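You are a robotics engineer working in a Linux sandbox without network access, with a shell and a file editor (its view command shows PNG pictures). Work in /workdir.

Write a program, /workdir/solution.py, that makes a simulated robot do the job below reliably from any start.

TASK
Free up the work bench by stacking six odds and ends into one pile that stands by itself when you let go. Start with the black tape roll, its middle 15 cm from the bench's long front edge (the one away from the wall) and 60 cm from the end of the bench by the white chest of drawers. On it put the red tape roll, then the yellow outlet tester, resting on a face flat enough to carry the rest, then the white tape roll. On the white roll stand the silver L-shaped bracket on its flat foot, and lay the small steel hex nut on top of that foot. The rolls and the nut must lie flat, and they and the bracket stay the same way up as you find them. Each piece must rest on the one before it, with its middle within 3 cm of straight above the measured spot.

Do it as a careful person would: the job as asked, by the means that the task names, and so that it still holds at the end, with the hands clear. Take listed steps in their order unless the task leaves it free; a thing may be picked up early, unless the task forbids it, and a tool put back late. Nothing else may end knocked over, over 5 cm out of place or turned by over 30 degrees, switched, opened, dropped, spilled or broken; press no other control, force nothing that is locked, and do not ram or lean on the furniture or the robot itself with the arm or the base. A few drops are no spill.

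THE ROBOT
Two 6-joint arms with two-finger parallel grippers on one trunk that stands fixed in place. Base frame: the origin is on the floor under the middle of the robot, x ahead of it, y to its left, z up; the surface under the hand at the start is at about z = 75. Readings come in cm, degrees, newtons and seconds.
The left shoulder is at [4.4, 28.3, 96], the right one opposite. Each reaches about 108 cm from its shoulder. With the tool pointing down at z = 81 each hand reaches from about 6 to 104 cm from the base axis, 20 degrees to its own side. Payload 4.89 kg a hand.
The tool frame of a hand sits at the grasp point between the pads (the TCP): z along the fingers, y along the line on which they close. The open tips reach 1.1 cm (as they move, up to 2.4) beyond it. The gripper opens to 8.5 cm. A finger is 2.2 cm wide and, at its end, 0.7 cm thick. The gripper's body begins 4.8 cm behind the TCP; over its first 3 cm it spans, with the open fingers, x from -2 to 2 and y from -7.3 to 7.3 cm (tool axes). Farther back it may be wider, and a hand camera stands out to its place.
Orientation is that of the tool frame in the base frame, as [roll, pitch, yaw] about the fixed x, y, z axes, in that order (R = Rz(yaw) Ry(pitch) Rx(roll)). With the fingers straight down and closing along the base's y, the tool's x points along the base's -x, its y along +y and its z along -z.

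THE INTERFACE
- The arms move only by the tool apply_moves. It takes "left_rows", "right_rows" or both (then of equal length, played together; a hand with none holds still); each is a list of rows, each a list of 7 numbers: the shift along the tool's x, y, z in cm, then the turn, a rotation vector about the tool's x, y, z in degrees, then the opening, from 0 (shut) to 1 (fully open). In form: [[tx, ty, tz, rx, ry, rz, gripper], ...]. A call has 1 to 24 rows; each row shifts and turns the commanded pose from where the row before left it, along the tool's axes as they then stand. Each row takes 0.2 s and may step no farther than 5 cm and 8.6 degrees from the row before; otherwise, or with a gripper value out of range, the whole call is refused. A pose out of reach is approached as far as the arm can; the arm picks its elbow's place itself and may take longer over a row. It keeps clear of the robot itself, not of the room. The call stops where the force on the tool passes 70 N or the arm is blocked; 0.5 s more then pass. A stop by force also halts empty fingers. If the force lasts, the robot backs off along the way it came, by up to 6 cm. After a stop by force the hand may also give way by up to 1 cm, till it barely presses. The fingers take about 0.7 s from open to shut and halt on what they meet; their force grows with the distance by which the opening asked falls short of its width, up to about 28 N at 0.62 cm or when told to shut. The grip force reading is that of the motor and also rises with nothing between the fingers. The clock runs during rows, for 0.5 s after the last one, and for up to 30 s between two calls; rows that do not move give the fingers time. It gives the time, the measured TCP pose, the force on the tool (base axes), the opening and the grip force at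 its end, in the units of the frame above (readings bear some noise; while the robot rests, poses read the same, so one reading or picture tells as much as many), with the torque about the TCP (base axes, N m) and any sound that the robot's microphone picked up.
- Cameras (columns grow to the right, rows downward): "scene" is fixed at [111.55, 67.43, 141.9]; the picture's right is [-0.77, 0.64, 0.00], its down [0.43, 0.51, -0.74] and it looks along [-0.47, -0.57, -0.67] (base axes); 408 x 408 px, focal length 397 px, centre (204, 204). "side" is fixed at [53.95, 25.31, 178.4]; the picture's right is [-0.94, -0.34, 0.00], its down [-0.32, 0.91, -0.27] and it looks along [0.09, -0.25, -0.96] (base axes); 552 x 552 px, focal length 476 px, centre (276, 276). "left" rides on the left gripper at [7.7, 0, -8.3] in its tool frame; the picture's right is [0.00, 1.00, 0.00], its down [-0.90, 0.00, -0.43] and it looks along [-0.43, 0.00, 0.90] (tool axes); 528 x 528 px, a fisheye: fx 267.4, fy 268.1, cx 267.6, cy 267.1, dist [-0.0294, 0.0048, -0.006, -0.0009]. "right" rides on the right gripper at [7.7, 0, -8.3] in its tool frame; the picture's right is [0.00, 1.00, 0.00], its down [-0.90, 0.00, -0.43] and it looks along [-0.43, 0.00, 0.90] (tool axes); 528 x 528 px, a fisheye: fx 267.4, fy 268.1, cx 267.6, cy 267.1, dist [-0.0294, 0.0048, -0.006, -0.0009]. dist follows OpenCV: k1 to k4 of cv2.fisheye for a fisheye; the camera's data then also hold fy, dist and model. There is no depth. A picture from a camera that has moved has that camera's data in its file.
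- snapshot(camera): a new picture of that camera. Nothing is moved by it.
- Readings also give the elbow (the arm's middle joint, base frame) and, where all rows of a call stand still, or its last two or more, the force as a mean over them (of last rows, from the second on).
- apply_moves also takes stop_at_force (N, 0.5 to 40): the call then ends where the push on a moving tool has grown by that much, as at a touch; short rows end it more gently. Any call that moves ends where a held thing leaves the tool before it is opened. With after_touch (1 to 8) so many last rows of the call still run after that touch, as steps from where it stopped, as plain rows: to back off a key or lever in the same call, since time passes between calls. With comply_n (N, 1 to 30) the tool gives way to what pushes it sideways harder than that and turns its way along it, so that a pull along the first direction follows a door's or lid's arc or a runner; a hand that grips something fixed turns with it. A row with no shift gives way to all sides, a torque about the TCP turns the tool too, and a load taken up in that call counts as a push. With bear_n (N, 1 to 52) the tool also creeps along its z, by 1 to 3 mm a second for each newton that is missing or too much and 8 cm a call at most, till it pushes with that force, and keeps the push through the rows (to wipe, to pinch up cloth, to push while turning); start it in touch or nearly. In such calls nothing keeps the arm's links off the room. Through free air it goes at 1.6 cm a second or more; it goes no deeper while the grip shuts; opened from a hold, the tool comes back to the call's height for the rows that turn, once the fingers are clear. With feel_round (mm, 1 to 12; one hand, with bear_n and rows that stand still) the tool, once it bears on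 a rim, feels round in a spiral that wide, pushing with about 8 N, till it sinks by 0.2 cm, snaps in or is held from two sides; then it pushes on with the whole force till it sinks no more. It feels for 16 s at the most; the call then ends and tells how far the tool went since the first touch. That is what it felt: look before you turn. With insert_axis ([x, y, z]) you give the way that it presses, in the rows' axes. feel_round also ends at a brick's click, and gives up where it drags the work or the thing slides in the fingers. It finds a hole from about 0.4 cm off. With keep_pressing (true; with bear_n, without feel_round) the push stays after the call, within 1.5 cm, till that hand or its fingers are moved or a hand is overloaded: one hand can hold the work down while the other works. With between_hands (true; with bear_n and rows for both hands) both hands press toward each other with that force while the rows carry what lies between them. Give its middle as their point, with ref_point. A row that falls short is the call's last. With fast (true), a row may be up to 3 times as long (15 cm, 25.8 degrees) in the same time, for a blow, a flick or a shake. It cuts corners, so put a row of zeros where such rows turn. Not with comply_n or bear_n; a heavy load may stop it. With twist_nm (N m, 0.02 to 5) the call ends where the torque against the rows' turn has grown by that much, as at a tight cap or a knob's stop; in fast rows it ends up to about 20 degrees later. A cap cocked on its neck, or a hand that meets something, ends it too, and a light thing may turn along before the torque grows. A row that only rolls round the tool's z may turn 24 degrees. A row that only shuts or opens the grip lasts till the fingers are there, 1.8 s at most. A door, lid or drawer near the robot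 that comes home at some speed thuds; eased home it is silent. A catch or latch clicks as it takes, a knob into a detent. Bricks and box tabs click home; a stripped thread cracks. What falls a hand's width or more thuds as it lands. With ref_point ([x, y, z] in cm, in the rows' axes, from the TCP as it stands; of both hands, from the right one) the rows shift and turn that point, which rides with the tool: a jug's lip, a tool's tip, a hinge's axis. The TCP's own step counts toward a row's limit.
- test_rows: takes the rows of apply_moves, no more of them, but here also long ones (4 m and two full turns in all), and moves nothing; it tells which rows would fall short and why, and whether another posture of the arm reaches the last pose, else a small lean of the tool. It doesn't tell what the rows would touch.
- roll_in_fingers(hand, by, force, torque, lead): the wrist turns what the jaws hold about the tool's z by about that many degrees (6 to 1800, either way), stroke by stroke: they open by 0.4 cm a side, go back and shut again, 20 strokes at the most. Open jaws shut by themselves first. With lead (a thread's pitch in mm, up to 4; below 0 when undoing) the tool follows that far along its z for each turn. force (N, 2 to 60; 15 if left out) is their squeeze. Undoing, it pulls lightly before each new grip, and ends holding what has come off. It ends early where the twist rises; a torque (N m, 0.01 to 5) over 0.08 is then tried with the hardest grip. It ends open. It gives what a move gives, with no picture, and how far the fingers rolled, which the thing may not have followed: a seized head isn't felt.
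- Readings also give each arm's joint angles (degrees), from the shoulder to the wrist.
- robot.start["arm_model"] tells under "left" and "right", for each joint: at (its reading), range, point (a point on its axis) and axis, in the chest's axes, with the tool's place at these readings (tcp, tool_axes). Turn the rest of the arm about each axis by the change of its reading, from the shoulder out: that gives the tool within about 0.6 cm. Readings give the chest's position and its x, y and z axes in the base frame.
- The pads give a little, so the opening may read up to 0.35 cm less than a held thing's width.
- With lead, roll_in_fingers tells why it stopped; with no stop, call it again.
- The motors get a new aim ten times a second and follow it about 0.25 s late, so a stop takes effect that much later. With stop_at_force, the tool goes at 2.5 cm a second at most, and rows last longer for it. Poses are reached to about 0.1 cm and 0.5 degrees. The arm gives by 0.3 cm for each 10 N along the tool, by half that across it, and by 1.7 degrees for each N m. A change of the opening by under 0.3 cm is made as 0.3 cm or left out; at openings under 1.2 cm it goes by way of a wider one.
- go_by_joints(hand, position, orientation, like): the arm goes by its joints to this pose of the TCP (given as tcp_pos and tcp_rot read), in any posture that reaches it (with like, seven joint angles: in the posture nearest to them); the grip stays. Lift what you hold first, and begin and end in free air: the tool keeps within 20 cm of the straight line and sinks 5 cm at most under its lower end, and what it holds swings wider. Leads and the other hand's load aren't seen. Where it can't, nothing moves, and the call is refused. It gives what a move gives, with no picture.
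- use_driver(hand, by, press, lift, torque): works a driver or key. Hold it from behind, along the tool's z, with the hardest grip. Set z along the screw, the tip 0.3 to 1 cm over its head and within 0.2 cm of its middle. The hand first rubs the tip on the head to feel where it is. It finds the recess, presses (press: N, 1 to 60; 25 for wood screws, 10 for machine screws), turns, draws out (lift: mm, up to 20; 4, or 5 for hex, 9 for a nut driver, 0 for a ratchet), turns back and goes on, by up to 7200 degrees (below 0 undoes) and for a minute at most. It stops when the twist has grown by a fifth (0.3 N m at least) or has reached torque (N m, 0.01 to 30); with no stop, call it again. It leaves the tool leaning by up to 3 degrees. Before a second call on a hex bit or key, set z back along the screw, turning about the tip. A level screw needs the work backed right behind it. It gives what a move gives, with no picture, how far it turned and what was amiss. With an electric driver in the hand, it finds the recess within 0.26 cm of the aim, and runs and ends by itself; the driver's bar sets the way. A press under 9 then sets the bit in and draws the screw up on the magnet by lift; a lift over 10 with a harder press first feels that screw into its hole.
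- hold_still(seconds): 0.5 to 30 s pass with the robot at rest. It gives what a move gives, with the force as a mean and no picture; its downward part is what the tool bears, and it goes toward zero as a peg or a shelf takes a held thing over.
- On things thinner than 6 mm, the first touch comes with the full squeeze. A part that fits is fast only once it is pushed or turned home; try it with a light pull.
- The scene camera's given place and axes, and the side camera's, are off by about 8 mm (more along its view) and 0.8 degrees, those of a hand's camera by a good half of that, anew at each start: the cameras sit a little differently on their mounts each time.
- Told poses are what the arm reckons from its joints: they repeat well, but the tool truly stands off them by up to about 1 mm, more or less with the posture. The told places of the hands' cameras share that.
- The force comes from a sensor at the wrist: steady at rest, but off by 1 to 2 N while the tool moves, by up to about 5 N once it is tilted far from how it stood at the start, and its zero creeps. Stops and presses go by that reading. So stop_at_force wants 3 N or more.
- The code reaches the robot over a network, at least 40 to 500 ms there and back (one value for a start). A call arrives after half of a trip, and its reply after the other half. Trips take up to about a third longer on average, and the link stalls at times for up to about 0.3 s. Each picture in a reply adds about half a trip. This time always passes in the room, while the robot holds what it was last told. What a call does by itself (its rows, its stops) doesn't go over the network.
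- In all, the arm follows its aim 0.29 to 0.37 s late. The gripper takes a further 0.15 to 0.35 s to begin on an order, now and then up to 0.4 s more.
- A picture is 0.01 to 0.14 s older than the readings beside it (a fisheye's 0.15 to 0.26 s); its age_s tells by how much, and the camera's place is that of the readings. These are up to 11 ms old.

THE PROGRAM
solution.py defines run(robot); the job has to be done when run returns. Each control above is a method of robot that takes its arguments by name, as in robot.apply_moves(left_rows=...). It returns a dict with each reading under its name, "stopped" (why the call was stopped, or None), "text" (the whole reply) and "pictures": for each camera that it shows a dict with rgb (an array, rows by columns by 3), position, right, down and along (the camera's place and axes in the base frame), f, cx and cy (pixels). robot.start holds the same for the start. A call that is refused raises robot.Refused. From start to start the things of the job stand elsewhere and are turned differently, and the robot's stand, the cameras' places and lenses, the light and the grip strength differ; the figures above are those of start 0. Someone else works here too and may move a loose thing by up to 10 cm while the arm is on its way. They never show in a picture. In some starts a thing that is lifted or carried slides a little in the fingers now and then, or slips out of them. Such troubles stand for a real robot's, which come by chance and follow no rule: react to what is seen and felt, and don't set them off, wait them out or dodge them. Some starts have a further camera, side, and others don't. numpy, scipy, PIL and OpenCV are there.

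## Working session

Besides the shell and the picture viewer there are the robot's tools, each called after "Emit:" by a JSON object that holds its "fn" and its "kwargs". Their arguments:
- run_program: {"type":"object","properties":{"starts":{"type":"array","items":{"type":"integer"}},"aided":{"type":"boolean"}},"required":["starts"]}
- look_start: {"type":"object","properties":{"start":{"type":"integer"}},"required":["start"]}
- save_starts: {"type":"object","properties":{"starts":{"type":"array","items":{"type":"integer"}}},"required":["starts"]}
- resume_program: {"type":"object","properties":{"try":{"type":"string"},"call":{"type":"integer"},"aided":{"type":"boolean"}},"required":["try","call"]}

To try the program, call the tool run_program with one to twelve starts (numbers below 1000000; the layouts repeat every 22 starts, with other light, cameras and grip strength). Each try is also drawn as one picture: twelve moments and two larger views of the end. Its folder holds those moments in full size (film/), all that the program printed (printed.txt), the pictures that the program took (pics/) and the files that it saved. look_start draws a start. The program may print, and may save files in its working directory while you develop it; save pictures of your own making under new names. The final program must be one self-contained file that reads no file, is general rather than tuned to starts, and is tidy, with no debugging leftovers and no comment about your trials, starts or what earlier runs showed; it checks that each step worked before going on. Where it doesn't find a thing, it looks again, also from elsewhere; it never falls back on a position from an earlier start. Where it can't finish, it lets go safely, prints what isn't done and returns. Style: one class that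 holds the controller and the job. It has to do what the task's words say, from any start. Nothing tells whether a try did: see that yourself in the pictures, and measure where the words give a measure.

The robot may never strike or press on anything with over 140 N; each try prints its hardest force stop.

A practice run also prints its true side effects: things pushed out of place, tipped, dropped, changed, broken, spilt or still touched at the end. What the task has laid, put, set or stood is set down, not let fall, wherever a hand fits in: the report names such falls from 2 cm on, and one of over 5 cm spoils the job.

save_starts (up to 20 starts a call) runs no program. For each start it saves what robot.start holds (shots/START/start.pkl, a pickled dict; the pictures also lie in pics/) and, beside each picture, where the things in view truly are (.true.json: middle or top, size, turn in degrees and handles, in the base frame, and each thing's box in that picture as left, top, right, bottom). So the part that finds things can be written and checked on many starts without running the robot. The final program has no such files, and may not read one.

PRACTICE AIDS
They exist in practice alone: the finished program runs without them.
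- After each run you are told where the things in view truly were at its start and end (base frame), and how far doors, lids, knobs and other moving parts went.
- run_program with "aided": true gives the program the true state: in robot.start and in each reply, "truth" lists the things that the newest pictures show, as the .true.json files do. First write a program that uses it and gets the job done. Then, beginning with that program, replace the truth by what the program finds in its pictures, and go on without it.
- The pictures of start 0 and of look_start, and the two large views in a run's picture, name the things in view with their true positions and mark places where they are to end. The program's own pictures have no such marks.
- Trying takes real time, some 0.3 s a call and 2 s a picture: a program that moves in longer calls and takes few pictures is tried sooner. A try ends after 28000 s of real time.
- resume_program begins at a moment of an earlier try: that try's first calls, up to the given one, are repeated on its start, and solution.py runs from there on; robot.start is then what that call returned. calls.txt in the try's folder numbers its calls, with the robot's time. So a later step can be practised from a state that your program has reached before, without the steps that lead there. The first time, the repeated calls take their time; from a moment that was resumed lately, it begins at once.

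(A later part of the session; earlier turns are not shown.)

View /workdir/runs/008_start113/film.png

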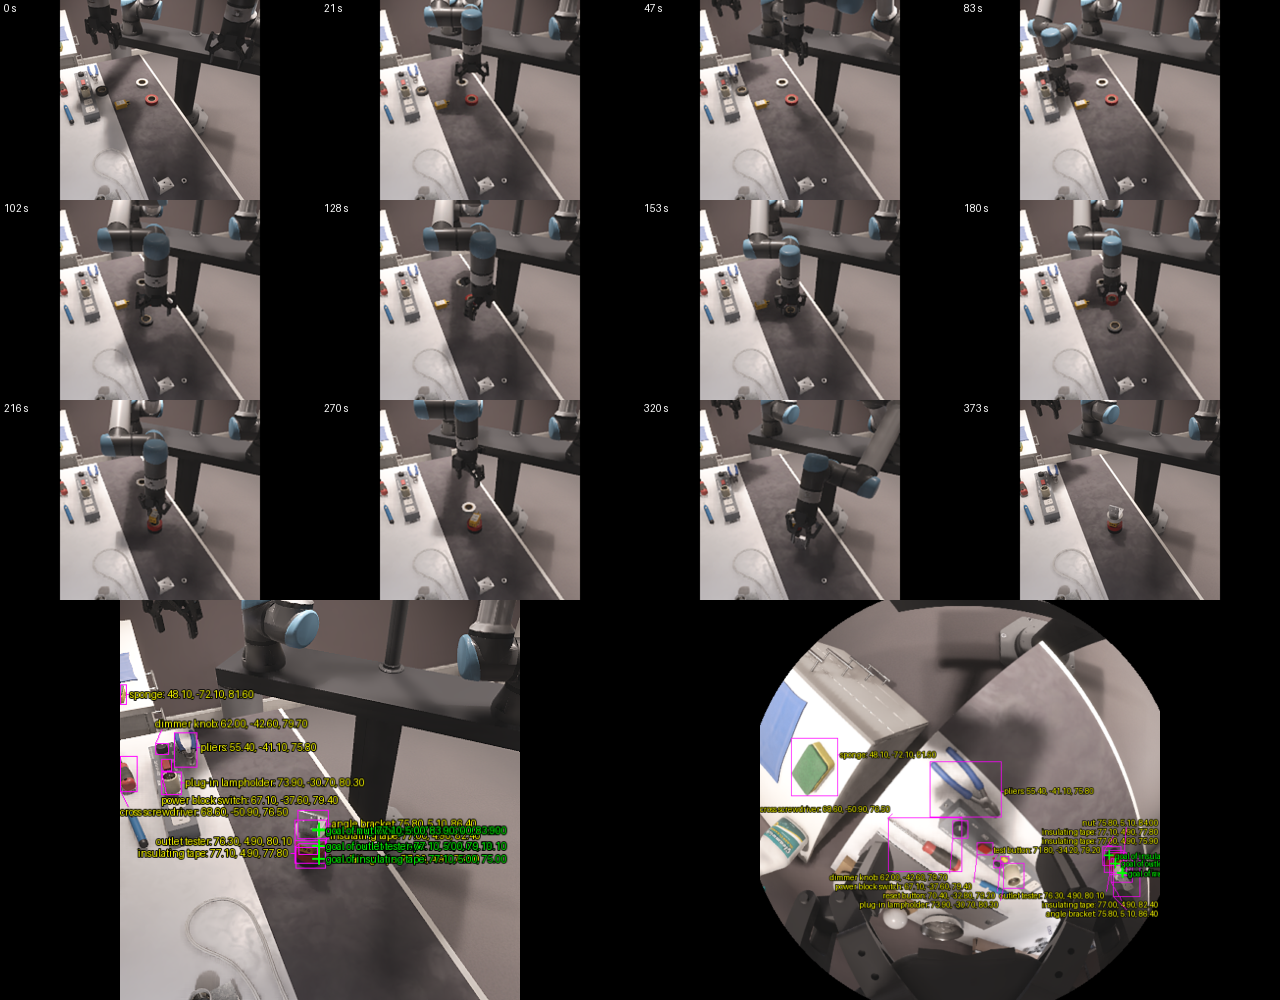

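Emit:
{"fn": "run_program", "kwargs": {"starts": [200,201,202,203,204,205,206,207,208,209,210,211]}}

```text
start 200: the program ran to its end; ended at 505 s after 274 calls; force stops 0; side effects: none; picture: runs/009_start200/film.png
truly, at the start (base frame, cm): insulating tape middle [68.2, -24.1, 75.9], turned -34.0 degrees; bench top top [113.1, 12.7, 75.0], turned -135.0 degrees; insulating tape middle [61.9, -3.5, 75.9], turned 79.0 degrees; outlet tester middle [74.2, -10.6, 76.3], turned -135.0 degrees; insulating tape middle [57.1, -14.0, 75.9], turned 95.0 degrees; angle bracket middle [84.7, 25.6, 78.0], turned 79.0 degrees; nut middle [76.1, 24.2, 75.4], turned 56.0 degrees; power block switch middle [70.6, -34.1, 79.4], turned to -12.0 degrees (shut -12.0, open 12.0); reset button middle [74.0, -29.3, 79.2], slid to -0.0 (shut 0.0, open 0.3); dimmer knob middle [65.5, -39.1, 79.7], turned to 135.0 degrees (shut -135.0, open 135.0); pliers middle [58.9, -37.6, 75.8], turned 43.0 degrees; plug-in lampholder middle [77.4, -27.2, 80.3], turned -135.0 degrees; test button middle [75.4, -30.7, 79.2], slid to -0.0 (shut 0.0, open 0.3); cross screwdriver middle [72.1, -47.4, 76.5], turned -129.0 degrees; voltage pen middle [87.4, -30.8, 75.9], turned 54.0 degrees
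truly, at the end (base frame, cm): insulating tape middle [80.6, 8.5, 75.9], turned -4.0 degrees; bench top top [113.1, 12.7, 75.0], turned -135.0 degrees; insulating tape middle [80.6, 8.4, 77.8], turned 75.0 degrees; outlet tester middle [80.0, 8.3, 80.1], turned -90.0 degrees; insulating tape middle [80.7, 8.3, 82.4], turned 94.0 degrees; angle bracket middle [79.6, 8.6, 86.4], turned 170.0 degrees; nut middle [79.6, 8.6, 84.0], turned 49.0 degrees; dimmer knob middle [65.5, -39.1, 79.7], turned to 135.0 degrees (shut -135.0, open 135.0); pliers middle [58.9, -37.6, 75.8], turned 43.0 degrees; power block switch middle [70.6, -34.1, 79.4], turned to -12.0 degrees (shut -12.0, open 12.0); sponge middle [51.6, -68.6, 81.6]; cross screwdriver middle [72.1, -47.4, 76.5], turned -129.0 degrees; reset button middle [74.0, -29.3, 79.2], slid to -0.0 (shut 0.0, open 0.3); test button middle [75.4, -30.7, 79.2], slid to -0.0 (shut 0.0, open 0.3); plug-in lampholder middle [77.4, -27.2, 80.3], turned -135.0 degrees; glass cleaner trigger middle [70.0, -80.4, 102.5], turned to -0.0 degrees (shut 0.0, open 20.0)
truly, parts that move: power block switch turns from -12 (shut) to 12 (open) degrees: -12 at the start, -12 to -12 on the way, -12 at the end; reset button slides from 0 (shut) to 3 (open) mm: -0 at the start, -0 to -0 on the way, -0 at the end; dimmer knob turns from -135 (shut) to 135 (open) degrees: 135 at the start, 135 to 135 on the way, 135 at the end; test button slides from 0 (shut) to 3 (open) mm: -0 at the start, -0 to -0 on the way, -0 at the end; voltage pen button slides from 0 (shut) to 2 (open) mm: -0 at the start, -0 to -0 on the way, -0 at the end; fourth lampholder turns from -2 (shut) to 2 (open) degrees: 0 at the start, 0 to 0 on the way, 0 at the end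; glass cleaner trigger turns from 0 (shut) to 20 (open) degrees: -0 at the start, -0 to -0 on the way, -0 at the end
The red roll has slipped out of the fingers.
The tester could not be taken where it was last seen.
The tester has slid in the fingers and gets a new grip before it goes over the pile.
The nut could not be taken where it was last seen.
The nut could not be taken where it was last seen.
The nut could not be taken where it was last seen.
The nut could not be taken where it was last seen.
The nut could not be taken where it was last seen.
All six pieces are stacked.

start 201: the program ran to its end; ended at 370 s after 208 calls; force stops 0; side effects: none; picture: runs/009_start201/film.png
truly, at the start (base frame, cm): insulating tape middle [65.7, -28.2, 75.9], turned 57.0 degrees; bench top top [109.6, 9.2, 75.0], turned -135.0 degrees; insulating tape middle [62.3, -2.9, 75.9], turned 15.0 degrees; outlet tester middle [70.7, -14.1, 76.3], turned -135.0 degrees; insulating tape middle [52.3, -12.6, 75.9], turned 62.0 degrees; angle bracket middle [98.9, 17.2, 78.0], turned 142.0 degrees; nut middle [95.0, 23.0, 75.4], turned -47.0 degrees; power block switch middle [67.1, -37.6, 79.4], turned to -12.0 degrees (shut -12.0, open 12.0); plug-in lampholder middle [73.9, -30.7, 80.3], turned -135.0 degrees; reset button middle [70.4, -32.8, 79.2], slid to -0.0 (shut 0.0, open 0.3); test button middle [71.8, -34.2, 79.2], slid to -0.0 (shut 0.0, open 0.3); dimmer knob middle [62.0, -42.6, 79.7], turned to 135.0 degrees (shut -135.0, open 135.0); pliers middle [55.4, -41.1, 75.8], turned 43.0 degrees; cross screwdriver middle [68.6, -50.9, 76.5], turned -129.0 degrees; voltage pen middle [83.9, -34.3, 75.9], turned 54.0 degrees; battery cap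 middle [88.2, -28.4, 75.9], turned 54.0 degrees
truly, at the end (base frame, cm): insulating tape middle [77.0, 5.1, 75.9], turned 83.0 degrees; bench top top [109.6, 9.2, 75.0], turned -135.0 degrees; insulating tape middle [77.1, 5.1, 77.8], turned 15.0 degrees; outlet tester middle [76.3, 5.1, 80.1], turned -90.0 degrees; insulating tape middle [77.0, 5.1, 82.4], turned 61.0 degrees; angle bracket middle [76.0, 5.2, 86.4], turned 180.0 degrees; nut middle [76.1, 5.3, 84.0], turned -60.0 degrees; dimmer knob middle [62.0, -42.6, 79.7], turned to 135.0 degrees (shut -135.0, open 135.0); pliers middle [55.4, -41.1, 75.8], turned 43.0 degrees; power block switch middle [67.1, -37.6, 79.4], turned to -12.0 degrees (shut -12.0, open 12.0); reset button middle [70.4, -32.8, 79.2], slid to -0.0 (shut 0.0, open 0.3); test button middle [71.8, -34.2, 79.2], slid to -0.0 (shut 0.0, open 0.3); cross screwdriver middle [68.6, -50.9, 76.5], turned -129.0 degrees; plug-in lampholder middle [73.9, -30.7, 80.3], turned -135.0 degrees; sponge middle [48.1, -72.1, 81.6]
truly, parts that move: power block switch turns from -12 (shut) to 12 (open) degrees: -12 at the start, -12 to -12 on the way, -12 at the end; reset button slides from 0 (shut) to 3 (open) mm: -0 at the start, -0 to -0 on the way, -0 at the end; test button slides from 0 (shut) to 3 (open) mm: -0 at the start, -0 to -0 on the way, -0 at the end; dimmer knob turns from -135 (shut) to 135 (open) degrees: 135 at the start, 135 to 135 on the way, 135 at the end; voltage pen button slides from 0 (shut) to 2 (open) mm: -0 at the start, -0 to -0 on the way, -0 at the end; fourth lampholder turns from -2 (shut) to 2 (open) degrees: 0 at the start, 0 to 0 on the way, 0 at the end; third lampholder turns from -2 (shut) to 2 (open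) degrees: 0 at the start, 0 to 0 on the way, 0 at the end
The red roll has slipped out of the fingers.
The tester has slid in the fingers and gets a new grip before it goes over the pile.
The bracket has slipped out of the fingers.
All six pieces are stacked.

start 202: the program ran to its end; ended at 309 s after 175 calls; force stops 0; side effects: none; picture: runs/009_start202/film.png
truly, at the start (base frame, cm): insulating tape middle [54.7, -25.7, 75.9], turned -42.0 degrees; bench top top [106.1, 5.7, 75.0], turned -135.0 degrees; insulating tape middle [55.2, -8.0, 75.9], turned 21.0 degrees; outlet tester middle [67.1, -17.6, 76.3], turned -135.0 degrees; insulating tape middle [50.3, -17.5, 75.9], turned 51.0 degrees; angle bracket middle [94.6, 10.2, 78.0], turned 174.0 degrees; nut middle [85.5, 25.8, 75.4], turned -51.0 degrees; plug-in lampholder middle [70.4, -34.3, 80.3], turned -135.0 degrees; reset button middle [66.9, -36.3, 79.2], slid to -0.0 (shut 0.0, open 0.3); power block switch middle [63.5, -41.1, 79.4], turned to -12.0 degrees (shut -12.0, open 12.0); test button middle [68.3, -37.7, 79.2], slid to -0.0 (shut 0.0, open 0.3); dimmer knob middle [58.5, -46.2, 79.7], turned to 135.0 degrees (shut -135.0, open 135.0); pliers middle [51.9, -44.7, 75.8], turned 43.0 degrees; voltage pen middle [80.3, -37.8, 75.9], turned 54.0 degrees; cross screwdriver middle [65.1, -54.4, 76.5], turned -129.0 degrees; battery cap middle [84.7, -31.9, 75.9], turned 54.0 degrees
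truly, at the end (base frame, cm): insulating tape middle [73.4, 1.5, 75.9], turned -31.0 degrees; bench top top [106.1, 5.7, 75.0], turned -135.0 degrees; insulating tape middle [73.4, 1.5, 77.8], turned 21.0 degrees; outlet tester middle [72.8, 1.6, 80.1], turned -100.0 degrees; insulating tape middle [73.5, 1.4, 82.4], turned 51.0 degrees; angle bracket middle [72.6, 1.7, 86.4], turned 171.0 degrees; nut middle [72.5, 1.6, 84.0], turned -69.0 degrees; dimmer knob middle [58.5, -46.2, 79.7], turned to 135.0 degrees (shut -135.0, open 135.0); pliers middle [51.9, -44.7, 75.8], turned 43.0 degrees; power block switch middle [63.5, -41.1, 79.4], turned to -12.0 degrees (shut -12.0, open 12.0); reset button middle [66.9, -36.3, 79.2], slid to -0.0 (shut 0.0, open 0.3); test button middle [68.3, -37.7, 79.2], slid to -0.0 (shut 0.0, open 0.3); plug-in lampholder middle [70.4, -34.3, 80.3], turned -135.0 degrees; cross screwdriver middle [65.1, -54.4, 76.5], turned -129.0 degrees; sponge middle [44.6, -75.7, 81.6]; voltage pen button middle [79.5, -39.0, 77.0], slid to -0.0 (shut 0.0, open 0.2)
truly, parts that move: reset button slides from 0 (shut) to 3 (open) mm: -0 at the start, -0 to -0 on the way, -0 at the end; power block switch turns from -12 (shut) to 12 (open) degrees: -12 at the start, -12 to -12 on the way, -12 at the end; test button slides from 0 (shut) to 3 (open) mm: -0 at the start, -0 to -0 on the way, -0 at the end; dimmer knob turns from -135 (shut) to 135 (open) degrees: 135 at the start, 135 to 135 on the way, 135 at the end; voltage pen button slides from 0 (shut) to 2 (open) mm: -0 at the start, -0 to -0 on the way, -0 at the end; fourth lampholder turns from -2 (shut) to 2 (open) degrees: 0 at the start, 0 to 0 on the way, 0 at the end; third lampholder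 turns from -2 (shut) to 2 (open) degrees: 0 at the start, 0 to 0 on the way, 0 at the end
The black roll has slipped out of the fingers.
The black roll could not be taken where it was last seen.
All six pieces are stacked.

start 203: the program ran to its end; ended at 353 s after 169 calls; force stops 0; side effects: none; picture: runs/009_start203/film.png
truly, at the start (base frame, cm): insulating tape middle [55.4, -19.6, 75.9], turned -144.0 degrees; bench top top [109.6, 9.2, 75.0], turned -135.0 degrees; insulating tape middle [58.1, -4.2, 75.9], turned 13.0 degrees; outlet tester middle [70.7, -14.1, 76.3], turned -135.0 degrees; insulating tape middle [45.3, -12.7, 75.9], turned 18.0 degrees; angle bracket middle [87.8, 8.9, 78.0], turned -71.0 degrees; nut middle [90.5, 28.6, 75.4], turned 18.0 degrees; power block switch middle [67.1, -37.6, 79.4], turned to -12.0 degrees (shut -12.0, open 12.0); plug-in lampholder middle [73.9, -30.7, 80.3], turned -135.0 degrees; reset button middle [70.4, -32.8, 79.2], slid to -0.0 (shut 0.0, open 0.3); dimmer knob middle [62.0, -42.6, 79.7], turned to 135.0 degrees (shut -135.0, open 135.0); test button middle [71.8, -34.2, 79.2], slid to -0.0 (shut 0.0, open 0.3); pliers middle [55.4, -41.1, 75.8], turned 43.0 degrees; cross screwdriver middle [68.6, -50.9, 76.5], turned -129.0 degrees; voltage pen middle [83.9, -34.3, 75.9], turned 54.0 degrees; battery cap middle [88.2, -28.4, 75.9], turned 54.0 degrees
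truly, at the end (base frame, cm): insulating tape middle [77.1, 4.9, 75.9], turned -145.0 degrees; bench top top [109.6, 9.2, 75.0], turned -135.0 degrees; insulating tape middle [77.2, 5.0, 77.8], turned 14.0 degrees; outlet tester middle [76.4, 5.0, 80.1], turned -90.0 degrees; insulating tape middle [77.1, 4.9, 82.4], turned 17.0 degrees; angle bracket middle [76.2, 5.2, 86.4], turned -180.0 degrees; nut middle [76.0, 5.2, 84.0], turned 1.0 degrees; dimmer knob middle [62.0, -42.6, 79.7], turned to 135.0 degrees (shut -135.0, open 135.0); pliers middle [55.4, -41.1, 75.8], turned 43.0 degrees; power block switch middle [67.1, -37.6, 79.4], turned to -12.0 degrees (shut -12.0, open 12.0); reset button middle [70.4, -32.8, 79.2], slid to -0.0 (shut 0.0, open 0.3); test button middle [71.8, -34.2, 79.2], slid to -0.0 (shut 0.0, open 0.3); cross screwdriver middle [68.6, -50.9, 76.5], turned -129.0 degrees; plug-in lampholder middle [73.9, -30.7, 80.3], turned -135.0 degrees; sponge middle [48.1, -72.1, 81.6]
truly, parts that move: power block switch turns from -12 (shut) to 12 (open) degrees: -12 at the start, -12 to -12 on the way, -12 at the end; reset button slides from 0 (shut) to 3 (open) mm: -0 at the start, -0 to -0 on the way, -0 at the end; dimmer knob turns from -135 (shut) to 135 (open) degrees: 135 at the start, 135 to 135 on the way, 135 at the end; test button slides from 0 (shut) to 3 (open) mm: -0 at the start, -0 to -0 on the way, -0 at the end; voltage pen button slides from 0 (shut) to 2 (open) mm: -0 at the start, -0 to -0 on the way, -0 at the end; fourth lampholder turns from -2 (shut) to 2 (open) degrees: 0 at the start, 0 to 0 on the way, 0 at the end
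The nut could not be taken where it was last seen.
All six pieces are stacked.

start 204: the program ran to its end; ended at 374 s after 212 calls; force stops 0; side effects: none; picture: runs/009_start204/film.png
truly, at the start (base frame, cm): insulating tape middle [61.0, -25.3, 75.9], turned 163.0 degrees; bench top top [109.6, 9.2, 75.0], turned -135.0 degrees; insulating tape middle [57.6, -6.4, 75.9], turned 155.0 degrees; outlet tester middle [70.7, -14.1, 76.3], turned -135.0 degrees; insulating tape middle [50.9, -16.7, 75.9], turned 136.0 degrees; angle bracket middle [85.3, 13.3, 78.0], turned 75.0 degrees; nut middle [74.8, 14.1, 75.4], turned 130.0 degrees; plug-in lampholder middle [73.9, -30.8, 80.3], turned -135.0 degrees; power block switch middle [67.1, -37.6, 79.4], turned to -12.0 degrees (shut -12.0, open 12.0); reset button middle [70.4, -32.8, 79.2], slid to -0.0 (shut 0.0, open 0.3); test button middle [71.8, -34.2, 79.2], slid to -0.0 (shut 0.0, open 0.3); dimmer knob middle [62.0, -42.6, 79.7], turned to 135.0 degrees (shut -135.0, open 135.0); pliers middle [55.4, -41.2, 75.8], turned 43.0 degrees; cross screwdriver middle [68.6, -50.9, 76.5], turned -129.0 degrees; voltage pen middle [83.8, -34.3, 75.9], turned 54.0 degrees; battery cap middle [88.2, -28.4, 75.9], turned 54.0 degrees
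truly, at the end (base frame, cm): insulating tape middle [77.0, 5.0, 75.9], turned 158.0 degrees; bench top top [109.6, 9.2, 75.0], turned -135.0 degrees; insulating tape middle [77.0, 5.0, 77.8], turned 155.0 degrees; outlet tester middle [76.2, 5.0, 80.1], turned -90.0 degrees; insulating tape middle [76.7, 4.9, 82.4], turned 144.0 degrees; angle bracket middle [75.7, 5.1, 86.4], turned -180.0 degrees; nut middle [75.6, 5.1, 84.0], turned -179.0 degrees; dimmer knob middle [62.0, -42.6, 79.7], turned to 135.0 degrees (shut -135.0, open 135.0); pliers middle [55.4, -41.2, 75.8], turned 43.0 degrees; power block switch middle [67.1, -37.6, 79.4], turned to -12.0 degrees (shut -12.0, open 12.0); reset button middle [70.4, -32.8, 79.2], slid to -0.0 (shut 0.0, open 0.3); test button middle [71.8, -34.2, 79.2], slid to -0.0 (shut 0.0, open 0.3); cross screwdriver middle [68.6, -50.9, 76.5], turned -129.0 degrees; plug-in lampholder middle [73.9, -30.8, 80.3], turned -135.0 degrees; sponge middle [48.1, -72.1, 81.6]
truly, parts that move: power block switch turns from -12 (shut) to 12 (open) degrees: -12 at the start, -12 to -12 on the way, -12 at the end; reset button slides from 0 (shut) to 3 (open) mm: -0 at the start, -0 to -0 on the way, -0 at the end; test button slides from 0 (shut) to 3 (open) mm: -0 at the start, -0 to -0 on the way, -0 at the end; dimmer knob turns from -135 (shut) to 135 (open) degrees: 135 at the start, 135 to 135 on the way, 135 at the end; voltage pen button slides from 0 (shut) to 2 (open) mm: -0 at the start, -0 to -0 on the way, -0 at the end; fourth lampholder turns from -2 (shut) to 2 (open) degrees: 0 at the start, 0 to 0 on the way, 0 at the end
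The black roll has slipped out of the fingers.
The white roll has slipped out of the fingers.
The bracket has slid in the fingers and gets a new grip before it goes over the pile.
All six pieces are stacked.

start 205: the program ran to its end; ended at 353 s after 152 calls; force stops 0; side effects: none; picture: runs/009_start205/film.png
truly, at the start (base frame, cm): insulating tape middle [59.8, -23.5, 75.9], turned 68.0 degrees; bench top top [109.6, 9.2, 75.0], turned -135.0 degrees; insulating tape middle [59.0, -0.8, 75.9], turned 40.0 degrees; outlet tester middle [70.7, -14.1, 76.3], turned -135.0 degrees; insulating tape middle [49.2, -10.9, 75.9], turned -70.0 degrees; angle bracket middle [81.3, 13.5, 78.0], turned -53.0 degrees; nut middle [92.8, 9.7, 75.4], turned 110.0 degrees; dimmer knob middle [62.0, -42.6, 79.7], turned to 135.0 degrees (shut -135.0, open 135.0); power block switch middle [67.1, -37.6, 79.4], turned to -12.0 degrees (shut -12.0, open 12.0); reset button middle [70.4, -32.8, 79.2], slid to -0.0 (shut 0.0, open 0.3); test button middle [71.8, -34.2, 79.2], slid to -0.0 (shut 0.0, open 0.3); plug-in lampholder middle [73.9, -30.7, 80.3], turned -135.0 degrees; pliers middle [55.4, -41.1, 75.8], turned 43.0 degrees; cross screwdriver middle [68.6, -50.9, 76.5], turned -129.0 degrees; voltage pen middle [83.9, -34.3, 75.9], turned 54.0 degrees; battery cap middle [88.2, -28.4, 75.9], turned 54.0 degrees
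truly, at the end (base frame, cm): insulating tape middle [77.0, 5.0, 75.9], turned 67.0 degrees; bench top top [109.6, 9.2, 75.0], turned -135.0 degrees; insulating tape middle [77.0, 5.0, 77.8], turned 41.0 degrees; outlet tester middle [76.1, 5.0, 80.1], turned -90.0 degrees; insulating tape middle [76.7, 5.0, 82.4], turned -71.0 degrees; angle bracket middle [75.8, 4.8, 86.4], turned -170.0 degrees; nut middle [75.7, 4.8, 84.0], turned 129.0 degrees; dimmer knob middle [62.0, -42.6, 79.7], turned to 135.0 degrees (shut -135.0, open 135.0); pliers middle [55.4, -41.1, 75.8], turned 43.0 degrees; power block switch middle [67.1, -37.6, 79.4], turned to -12.0 degrees (shut -12.0, open 12.0); reset button middle [70.4, -32.8, 79.2], slid to -0.0 (shut 0.0, open 0.3); test button middle [71.8, -34.2, 79.2], slid to -0.0 (shut 0.0, open 0.3); cross screwdriver middle [68.6, -50.9, 76.5], turned -129.0 degrees; plug-in lampholder middle [73.9, -30.7, 80.3], turned -135.0 degrees; sponge middle [48.1, -72.1, 81.6]
truly, parts that move: dimmer knob turns from -135 (shut) to 135 (open) degrees: 135 at the start, 135 to 135 on the way, 135 at the end; power block switch turns from -12 (shut) to 12 (open) degrees: -12 at the start, -12 to -12 on the way, -12 at the end; reset button slides from 0 (shut) to 3 (open) mm: -0 at the start, -0 to -0 on the way, -0 at the end; test button slides from 0 (shut) to 3 (open) mm: -0 at the start, -0 to -0 on the way, -0 at the end; voltage pen button slides from 0 (shut) to 2 (open) mm: -0 at the start, -0 to -0 on the way, -0 at the end; fourth lampholder turns from -2 (shut) to 2 (open) degrees: 0 at the start, 0 to 0 on the way, 0 at the end; third lampholder turns from -2 (shut) to 2 (open) degrees: 0 at the start, 0 to 0 on the way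, 0 at the end
All six pieces are stacked.

start 206: the program ran to its end; ended at 306 s after 151 calls; force stops 0; side effects: none; picture: runs/009_start206/film.png
truly, at the start (base frame, cm): insulating tape middle [63.8, -17.1, 75.9], turned -123.0 degrees; bench top top [116.7, 9.2, 75.0], turned -135.0 degrees; insulating tape middle [66.3, -0.1, 75.9], turned 80.0 degrees; outlet tester middle [77.7, -14.1, 76.3], turned -135.0 degrees; insulating tape middle [57.1, -9.1, 75.9], turned 158.0 degrees; angle bracket middle [100.9, 35.0, 78.0], turned -39.0 degrees; nut middle [90.2, 23.8, 75.4], turned 156.0 degrees; reset button middle [77.5, -32.8, 79.2], slid to -0.0 (shut 0.0, open 0.3); power block switch middle [74.1, -37.6, 79.4], turned to -12.0 degrees (shut -12.0, open 12.0); plug-in lampholder middle [81.0, -30.8, 80.3], turned -135.0 degrees; dimmer knob middle [69.1, -42.6, 79.7], turned to 135.0 degrees (shut -135.0, open 135.0); test button middle [78.9, -34.2, 79.2], slid to -0.0 (shut 0.0, open 0.3); pliers middle [62.5, -41.2, 75.8], turned 43.0 degrees; cross screwdriver middle [75.7, -50.9, 76.5], turned -129.0 degrees; voltage pen middle [90.9, -34.3, 75.9], turned 54.0 degrees; battery cap middle [95.3, -28.4, 75.9], turned 54.0 degrees
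truly, at the end (base frame, cm): insulating tape middle [84.0, 5.1, 75.9], turned -122.0 degrees; bench top top [116.7, 9.2, 75.0], turned -135.0 degrees; insulating tape middle [83.9, 5.1, 77.8], turned 80.0 degrees; outlet tester middle [83.1, 5.1, 80.1], turned -90.0 degrees; insulating tape middle [83.7, 4.9, 82.4], turned 158.0 degrees; angle bracket middle [82.7, 4.9, 86.4], turned -171.0 degrees; nut middle [82.7, 4.9, 84.0], turned -171.0 degrees; pliers middle [62.5, -41.2, 75.8], turned 43.0 degrees; dimmer knob middle [69.1, -42.6, 79.7], turned to 135.0 degrees (shut -135.0, open 135.0); power block switch middle [74.1, -37.6, 79.4], turned to -12.0 degrees (shut -12.0, open 12.0); sponge middle [55.2, -72.1, 81.6]; reset button middle [77.5, -32.8, 79.2], slid to -0.0 (shut 0.0, open 0.3); test button middle [78.9, -34.2, 79.2], slid to -0.0 (shut 0.0, open 0.3); cross screwdriver middle [75.7, -50.9, 76.5], turned -129.0 degrees; plug-in lampholder middle [81.0, -30.8, 80.3], turned -135.0 degrees
truly, parts that move: reset button slides from 0 (shut) to 3 (open) mm: -0 at the start, -0 to -0 on the way, -0 at the end; power block switch turns from -12 (shut) to 12 (open) degrees: -12 at the start, -12 to -12 on the way, -12 at the end; dimmer knob turns from -135 (shut) to 135 (open) degrees: 135 at the start, 135 to 135 on the way, 135 at the end; test button slides from 0 (shut) to 3 (open) mm: -0 at the start, -0 to -0 on the way, -0 at the end; voltage pen button slides from 0 (shut) to 2 (open) mm: -0 at the start, -0 to -0 on the way, -0 at the end; fourth lampholder turns from -2 (shut) to 2 (open) degrees: 0 at the start, 0 to 0 on the way, 0 at the end
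All six pieces are stacked.

start 207: the program ran to its end; ended at 293 s after 151 calls; force stops 0; side effects: none; picture: runs/009_start207/film.png
truly, at the start (base frame, cm): insulating tape middle [59.2, -13.4, 75.9], turned 118.0 degrees; bench top top [109.6, 16.3, 75.0], turned -135.0 degrees; insulating tape middle [54.6, 2.0, 75.9], turned 39.0 degrees; outlet tester middle [70.7, -7.0, 76.3], turned -135.0 degrees; insulating tape middle [49.5, -5.7, 75.9], turned -135.0 degrees; angle bracket middle [102.1, 29.6, 78.0], turned -167.0 degrees; nut middle [89.9, 25.9, 75.4], turned 40.0 degrees; plug-in lampholder middle [73.9, -23.7, 80.3], turned -135.0 degrees; reset button middle [70.4, -25.7, 79.2], slid to -0.0 (shut 0.0, open 0.3); power block switch middle [67.1, -30.5, 79.4], turned to -12.0 degrees (shut -12.0, open 12.0); test button middle [71.8, -27.2, 79.2], slid to -0.0 (shut 0.0, open 0.3); dimmer knob middle [62.0, -35.6, 79.7], turned to 135.0 degrees (shut -135.0, open 135.0); pliers middle [55.4, -34.1, 75.8], turned 43.0 degrees; voltage pen middle [83.8, -27.2, 75.9], turned 54.0 degrees; battery cap middle [88.2, -21.3, 75.9], turned 54.0 degrees; cross screwdriver middle [68.6, -43.8, 76.5], turned -129.0 degrees
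truly, at the end (base frame, cm): insulating tape middle [77.0, 12.1, 75.9], turned 118.0 degrees; bench top top [109.6, 16.3, 75.0], turned -135.0 degrees; insulating tape middle [77.0, 12.2, 77.8], turned 40.0 degrees; outlet tester middle [76.3, 12.1, 80.1], turned -90.0 degrees; insulating tape middle [76.9, 12.1, 82.4], turned -135.0 degrees; angle bracket middle [75.8, 12.0, 86.4], turned -180.0 degrees; nut middle [75.8, 12.0, 84.0], turned 60.0 degrees; dimmer knob middle [62.0, -35.6, 79.7], turned to 135.0 degrees (shut -135.0, open 135.0); pliers middle [55.4, -34.1, 75.8], turned 43.0 degrees; sponge middle [48.1, -65.1, 81.6]; power block switch middle [67.1, -30.5, 79.4], turned to -12.0 degrees (shut -12.0, open 12.0); cross screwdriver middle [68.6, -43.8, 76.5], turned -129.0 degrees; reset button middle [70.4, -25.7, 79.2], slid to -0.0 (shut 0.0, open 0.3); test button middle [71.8, -27.2, 79.2], slid to -0.0 (shut 0.0, open 0.3); glass cleaner trigger middle [66.4, -76.9, 102.5], turned to -0.0 degrees (shut 0.0, open 20.0); plug-in lampholder middle [73.9, -23.7, 80.3], turned -135.0 degrees
truly, parts that move: reset button slides from 0 (shut) to 3 (open) mm: -0 at the start, -0 to -0 on the way, -0 at the end; power block switch turns from -12 (shut) to 12 (open) degrees: -12 at the start, -12 to -12 on the way, -12 at the end; test button slides from 0 (shut) to 3 (open) mm: -0 at the start, -0 to -0 on the way, -0 at the end; dimmer knob turns from -135 (shut) to 135 (open) degrees: 135 at the start, 135 to 135 on the way, 135 at the end; voltage pen button slides from 0 (shut) to 2 (open) mm: -0 at the start, -0 to -0 on the way, -0 at the end; glass cleaner trigger turns from 0 (shut) to 20 (open) degrees: -0 at the start, -0 to -0 on the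 way, -0 at the end; fourth lampholder turns from -2 (shut) to 2 (open) degrees: 0 at the start, 0 to 0 on the way, 0 at the end
All six pieces are stacked.

start 208: the program ran to its end; ended at 287 s after 152 calls; force stops 0; side effects: none; picture: runs/009_start208/film.png
truly, at the start (base frame, cm): insulating tape middle [58.0, -21.2, 75.9], turned 65.0 degrees; bench top top [106.1, 12.7, 75.0], turned -135.0 degrees; insulating tape middle [53.4, -2.9, 75.9], turned 122.0 degrees; outlet tester middle [67.1, -10.5, 76.3], turned -135.0 degrees; insulating tape middle [46.9, -11.0, 75.9], turned 124.0 degrees; angle bracket middle [67.9, 16.3, 78.0], turned 35.0 degrees; nut middle [81.3, 35.4, 75.4], turned 160.0 degrees; plug-in lampholder middle [70.4, -27.2, 80.3], turned -135.0 degrees; reset button middle [66.9, -29.3, 79.2], slid to -0.0 (shut 0.0, open 0.3); test button middle [68.3, -30.7, 79.2], slid to -0.0 (shut 0.0, open 0.3); power block switch middle [63.5, -34.0, 79.4], turned to -12.0 degrees (shut -12.0, open 12.0); dimmer knob middle [58.5, -39.1, 79.7], turned to 135.0 degrees (shut -135.0, open 135.0); voltage pen middle [80.3, -30.8, 75.9], turned 54.0 degrees; cross screwdriver middle [65.1, -47.4, 76.5], turned -129.0 degrees; pliers middle [51.9, -37.6, 75.8], turned 43.0 degrees; battery cap middle [84.7, -24.8, 75.9], turned 54.0 degrees
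truly, at the end (base frame, cm): insulating tape middle [73.4, 8.5, 75.9], turned 65.0 degrees; bench top top [106.1, 12.7, 75.0], turned -135.0 degrees; insulating tape middle [73.4, 8.5, 77.8], turned 122.0 degrees; outlet tester middle [72.8, 8.5, 80.1], turned -90.0 degrees; insulating tape middle [73.5, 8.6, 82.4], turned 124.0 degrees; angle bracket middle [74.8, 8.4, 86.4], turned 0.0 degrees; nut middle [75.0, 8.4, 84.0], turned -178.0 degrees; dimmer knob middle [58.5, -39.1, 79.7], turned to 135.0 degrees (shut -135.0, open 135.0); pliers middle [51.9, -37.6, 75.8], turned 43.0 degrees; power block switch middle [63.5, -34.0, 79.4], turned to -12.0 degrees (shut -12.0, open 12.0); cross screwdriver middle [65.1, -47.4, 76.5], turned -129.0 degrees; reset button middle [66.9, -29.3, 79.2], slid to -0.0 (shut 0.0, open 0.3); test button middle [68.3, -30.7, 79.2], slid to -0.0 (shut 0.0, open 0.3); sponge middle [44.6, -68.6, 81.6]; plug-in lampholder middle [70.4, -27.2, 80.3], turned -135.0 degrees; glass cleaner trigger middle [62.9, -80.4, 102.5], turned to -0.0 degrees (shut 0.0, open 20.0)
truly, parts that move: reset button slides from 0 (shut) to 3 (open) mm: -0 at the start, -0 to -0 on the way, -0 at the end; test button slides from 0 (shut) to 3 (open) mm: -0 at the start, -0 to -0 on the way, -0 at the end; power block switch turns from -12 (shut) to 12 (open) degrees: -12 at the start, -12 to -12 on the way, -12 at the end; dimmer knob turns from -135 (shut) to 135 (open) degrees: 135 at the start, 135 to 135 on the way, 135 at the end; voltage pen button slides from 0 (shut) to 2 (open) mm: -0 at the start, -0 to -0 on the way, -0 at the end; fourth lampholder turns from -2 (shut) to 2 (open) degrees: 0 at the start, 0 to 0 on the way, 0 at the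 end; glass cleaner trigger turns from 0 (shut) to 20 (open) degrees: -0 at the start, -0 to -0 on the way, -0 at the end
All six pieces are stacked.

start 209: the program ran to its end; ended at 276 s after 151 calls; force stops 0; side effects: none; picture: runs/009_start209/film.png
truly, at the start (base frame, cm): insulating tape middle [55.8, -20.1, 75.9], turned -88.0 degrees; bench top top [109.6, 9.2, 75.0], turned -135.0 degrees; insulating tape middle [58.2, -1.3, 75.9], turned 24.0 degrees; outlet tester middle [70.7, -14.1, 76.3], turned -135.0 degrees; insulating tape middle [47.7, -11.0, 75.9], turned 102.0 degrees; angle bracket middle [99.3, 20.9, 78.0], turned 105.0 degrees; nut middle [91.9, 5.2, 75.4], turned 87.0 degrees; plug-in lampholder middle [73.9, -30.7, 80.3], turned -135.0 degrees; reset button middle [70.4, -32.8, 79.2], slid to -0.0 (shut 0.0, open 0.3); power block switch middle [67.1, -37.6, 79.4], turned to -12.0 degrees (shut -12.0, open 12.0); test button middle [71.8, -34.2, 79.2], slid to -0.0 (shut 0.0, open 0.3); dimmer knob middle [62.0, -42.6, 79.7], turned to 135.0 degrees (shut -135.0, open 135.0); pliers middle [55.4, -41.1, 75.8], turned 43.0 degrees; voltage pen middle [83.9, -34.3, 75.9], turned 54.0 degrees; cross screwdriver middle [68.6, -50.9, 76.5], turned -129.0 degrees; battery cap middle [88.2, -28.4, 75.9], turned 54.0 degrees
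truly, at the end (base frame, cm): insulating tape middle [77.1, 4.9, 75.9], turned -89.0 degrees; bench top top [109.6, 9.2, 75.0], turned -135.0 degrees; insulating tape middle [77.0, 4.9, 77.8], turned 24.0 degrees; outlet tester middle [76.2, 5.0, 80.1], turned -90.0 degrees; insulating tape middle [76.8, 4.9, 82.4], turned 103.0 degrees; angle bracket middle [75.9, 4.7, 86.4], turned 180.0 degrees; nut middle [75.9, 4.6, 84.0], turned 118.0 degrees; dimmer knob middle [62.0, -42.6, 79.7], turned to 135.0 degrees (shut -135.0, open 135.0); pliers middle [55.4, -41.1, 75.8], turned 43.0 degrees; power block switch middle [67.1, -37.6, 79.4], turned to -12.0 degrees (shut -12.0, open 12.0); reset button middle [70.4, -32.8, 79.2], slid to -0.0 (shut 0.0, open 0.3); test button middle [71.8, -34.2, 79.2], slid to -0.0 (shut 0.0, open 0.3); cross screwdriver middle [68.6, -50.9, 76.5], turned -129.0 degrees; plug-in lampholder middle [73.9, -30.7, 80.3], turned -135.0 degrees; sponge middle [48.1, -72.1, 81.6]
truly, parts that move: reset button slides from 0 (shut) to 3 (open) mm: -0 at the start, -0 to -0 on the way, -0 at the end; power block switch turns from -12 (shut) to 12 (open) degrees: -12 at the start, -12 to -12 on the way, -12 at the end; test button slides from 0 (shut) to 3 (open) mm: -0 at the start, -0 to -0 on the way, -0 at the end; dimmer knob turns from -135 (shut) to 135 (open) degrees: 135 at the start, 135 to 135 on the way, 135 at the end; voltage pen button slides from 0 (shut) to 2 (open) mm: -0 at the start, -0 to -0 on the way, -0 at the end; fourth lampholder turns from -2 (shut) to 2 (open) degrees: 0 at the start, 0 to 0 on the way, 0 at the end
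All six pieces are stacked.

start 210: the program ran to its end; ended at 282 s after 151 calls; force stops 0; side effects: none; picture: runs/009_start210/film.png
truly, at the start (base frame, cm): insulating tape middle [69.3, -22.9, 75.9], turned 42.0 degrees; bench top top [113.1, 12.7, 75.0], turned -135.0 degrees; insulating tape middle [59.6, -4.0, 75.9], turned 33.0 degrees; outlet tester middle [74.2, -10.6, 76.3], turned -135.0 degrees; insulating tape middle [53.6, -10.6, 75.9], turned -37.0 degrees; angle bracket middle [100.2, 40.1, 78.0], turned 114.0 degrees; nut middle [75.8, 21.2, 75.4], turned 50.0 degrees; plug-in lampholder middle [77.4, -27.2, 80.3], turned -135.0 degrees; reset button middle [74.0, -29.3, 79.2], slid to -0.0 (shut 0.0, open 0.3); test button middle [75.4, -30.7, 79.2], slid to -0.0 (shut 0.0, open 0.3); power block switch middle [70.6, -34.1, 79.4], turned to -12.0 degrees (shut -12.0, open 12.0); dimmer knob middle [65.5, -39.1, 79.7], turned to 135.0 degrees (shut -135.0, open 135.0); pliers middle [58.9, -37.6, 75.8], turned 43.0 degrees; voltage pen middle [87.4, -30.8, 75.9], turned 54.0 degrees; battery cap middle [91.8, -24.8, 75.9], turned 54.0 degrees; cross screwdriver middle [72.1, -47.4, 76.5], turned -129.0 degrees
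truly, at the end (base frame, cm): insulating tape middle [80.6, 8.5, 75.9], turned 57.0 degrees; bench top top [113.1, 12.7, 75.0], turned -135.0 degrees; insulating tape middle [80.7, 8.5, 77.8], turned 33.0 degrees; outlet tester middle [80.0, 8.5, 80.1], turned -90.0 degrees; insulating tape middle [80.7, 8.5, 82.4], turned -38.0 degrees; angle bracket middle [79.6, 8.7, 86.4], turned 180.0 degrees; nut middle [79.5, 8.7, 84.0], turned 60.0 degrees; dimmer knob middle [65.5, -39.1, 79.7], turned to 135.0 degrees (shut -135.0, open 135.0); pliers middle [58.9, -37.6, 75.8], turned 43.0 degrees; power block switch middle [70.6, -34.1, 79.4], turned to -12.0 degrees (shut -12.0, open 12.0); sponge middle [51.6, -68.6, 81.6]; cross screwdriver middle [72.1, -47.4, 76.5], turned -129.0 degrees; reset button middle [74.0, -29.3, 79.2], slid to -0.0 (shut 0.0, open 0.3); test button middle [75.4, -30.7, 79.2], slid to -0.0 (shut 0.0, open 0.3); plug-in lampholder middle [77.4, -27.2, 80.3], turned -135.0 degrees; glass cleaner trigger middle [70.0, -80.4, 102.5], turned to -0.0 degrees (shut 0.0, open 20.0)
truly, parts that move: reset button slides from 0 (shut) to 3 (open) mm: -0 at the start, -0 to -0 on the way, -0 at the end; test button slides from 0 (shut) to 3 (open) mm: -0 at the start, -0 to -0 on the way, -0 at the end; power block switch turns from -12 (shut) to 12 (open) degrees: -12 at the start, -12 to -12 on the way, -12 at the end; dimmer knob turns from -135 (shut) to 135 (open) degrees: 135 at the start, 135 to 135 on the way, 135 at the end; voltage pen button slides from 0 (shut) to 2 (open) mm: -0 at the start, -0 to -0 on the way, -0 at the end; fourth lampholder turns from -2 (shut) to 2 (open) degrees: 0 at the start, 0 to 0 on the way, 0 at the end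; glass cleaner trigger turns from 0 (shut) to 20 (open) degrees: -0 at the start, -0 to -0 on the way, -0 at the end
All six pieces are stacked.

start 211: the program ran to its end; ended at 295 s after 153 calls; force stops 0; side effects: none; picture: runs/009_start211/film.png
truly, at the start (base frame, cm): insulating tape middle [63.6, -26.9, 75.9], turned 175.0 degrees; bench top top [109.6, 9.2, 75.0], turned -135.0 degrees; insulating tape middle [61.0, -2.5, 75.9], turned -53.0 degrees; outlet tester middle [70.7, -14.1, 76.3], turned -135.0 degrees; insulating tape middle [53.2, -10.8, 75.9], turned -164.0 degrees; angle bracket middle [103.0, 25.8, 78.0], turned 9.0 degrees; nut middle [92.6, 9.8, 75.4], turned 7.0 degrees; reset button middle [70.4, -32.8, 79.2], slid to -0.0 (shut 0.0, open 0.3); plug-in lampholder middle [73.9, -30.8, 80.3], turned -135.0 degrees; power block switch middle [67.1, -37.6, 79.4], turned to -12.0 degrees (shut -12.0, open 12.0); test button middle [71.8, -34.2, 79.2], slid to -0.0 (shut 0.0, open 0.3); dimmer knob middle [62.0, -42.6, 79.7], turned to 135.0 degrees (shut -135.0, open 135.0); pliers middle [55.4, -41.2, 75.8], turned 43.0 degrees
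truly, at the end (base frame, cm): insulating tape middle [77.0, 4.8, 75.9], turned -155.0 degrees; bench top top [109.6, 9.2, 75.0], turned -135.0 degrees; insulating tape middle [77.0, 4.7, 77.8], turned -53.0 degrees; outlet tester middle [76.1, 4.6, 80.1], turned -90.0 degrees; insulating tape middle [76.8, 4.5, 82.4], turned -164.0 degrees; angle bracket middle [77.9, 4.6, 86.4], turned 1.0 degrees; nut middle [77.8, 4.5, 84.0], turned -1.0 degrees; dimmer knob middle [62.0, -42.6, 79.7], turned to 135.0 degrees (shut -135.0, open 135.0); pliers middle [55.4, -41.2, 75.8], turned 43.0 degrees; power block switch middle [67.1, -37.6, 79.4], turned to -12.0 degrees (shut -12.0, open 12.0); reset button middle [70.4, -32.8, 79.2], slid to -0.0 (shut 0.0, open 0.3); test button middle [71.8, -34.2, 79.2], slid to -0.0 (shut 0.0, open 0.3); cross screwdriver middle [68.6, -50.9, 76.5], turned -129.0 degrees; plug-in lampholder middle [73.9, -30.8, 80.3], turned -135.0 degrees; sponge middle [48.1, -72.1, 81.6]
truly, parts that move: reset button slides from 0 (shut) to 3 (open) mm: -0 at the start, -0 to -0 on the way, -0 at the end; power block switch turns from -12 (shut) to 12 (open) degrees: -12 at the start, -12 to -12 on the way, -12 at the end; test button slides from 0 (shut) to 3 (open) mm: -0 at the start, -0 to -0 on the way, -0 at the end; dimmer knob turns from -135 (shut) to 135 (open) degrees: 135 at the start, 135 to 135 on the way, 135 at the end; voltage pen button slides from 0 (shut) to 2 (open) mm: -0 at the start, -0 to -0 on the way, -0 at the end; fourth lampholder turns from -2 (shut) to 2 (open) degrees: 0 at the start, 0 to 0 on the way, 0 at the end; third lampholder turns from -2 (shut) to 2 (open) degrees: 0 at the start, 0 to 0 on the way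, 0 at the end
All six pieces are stacked.
```

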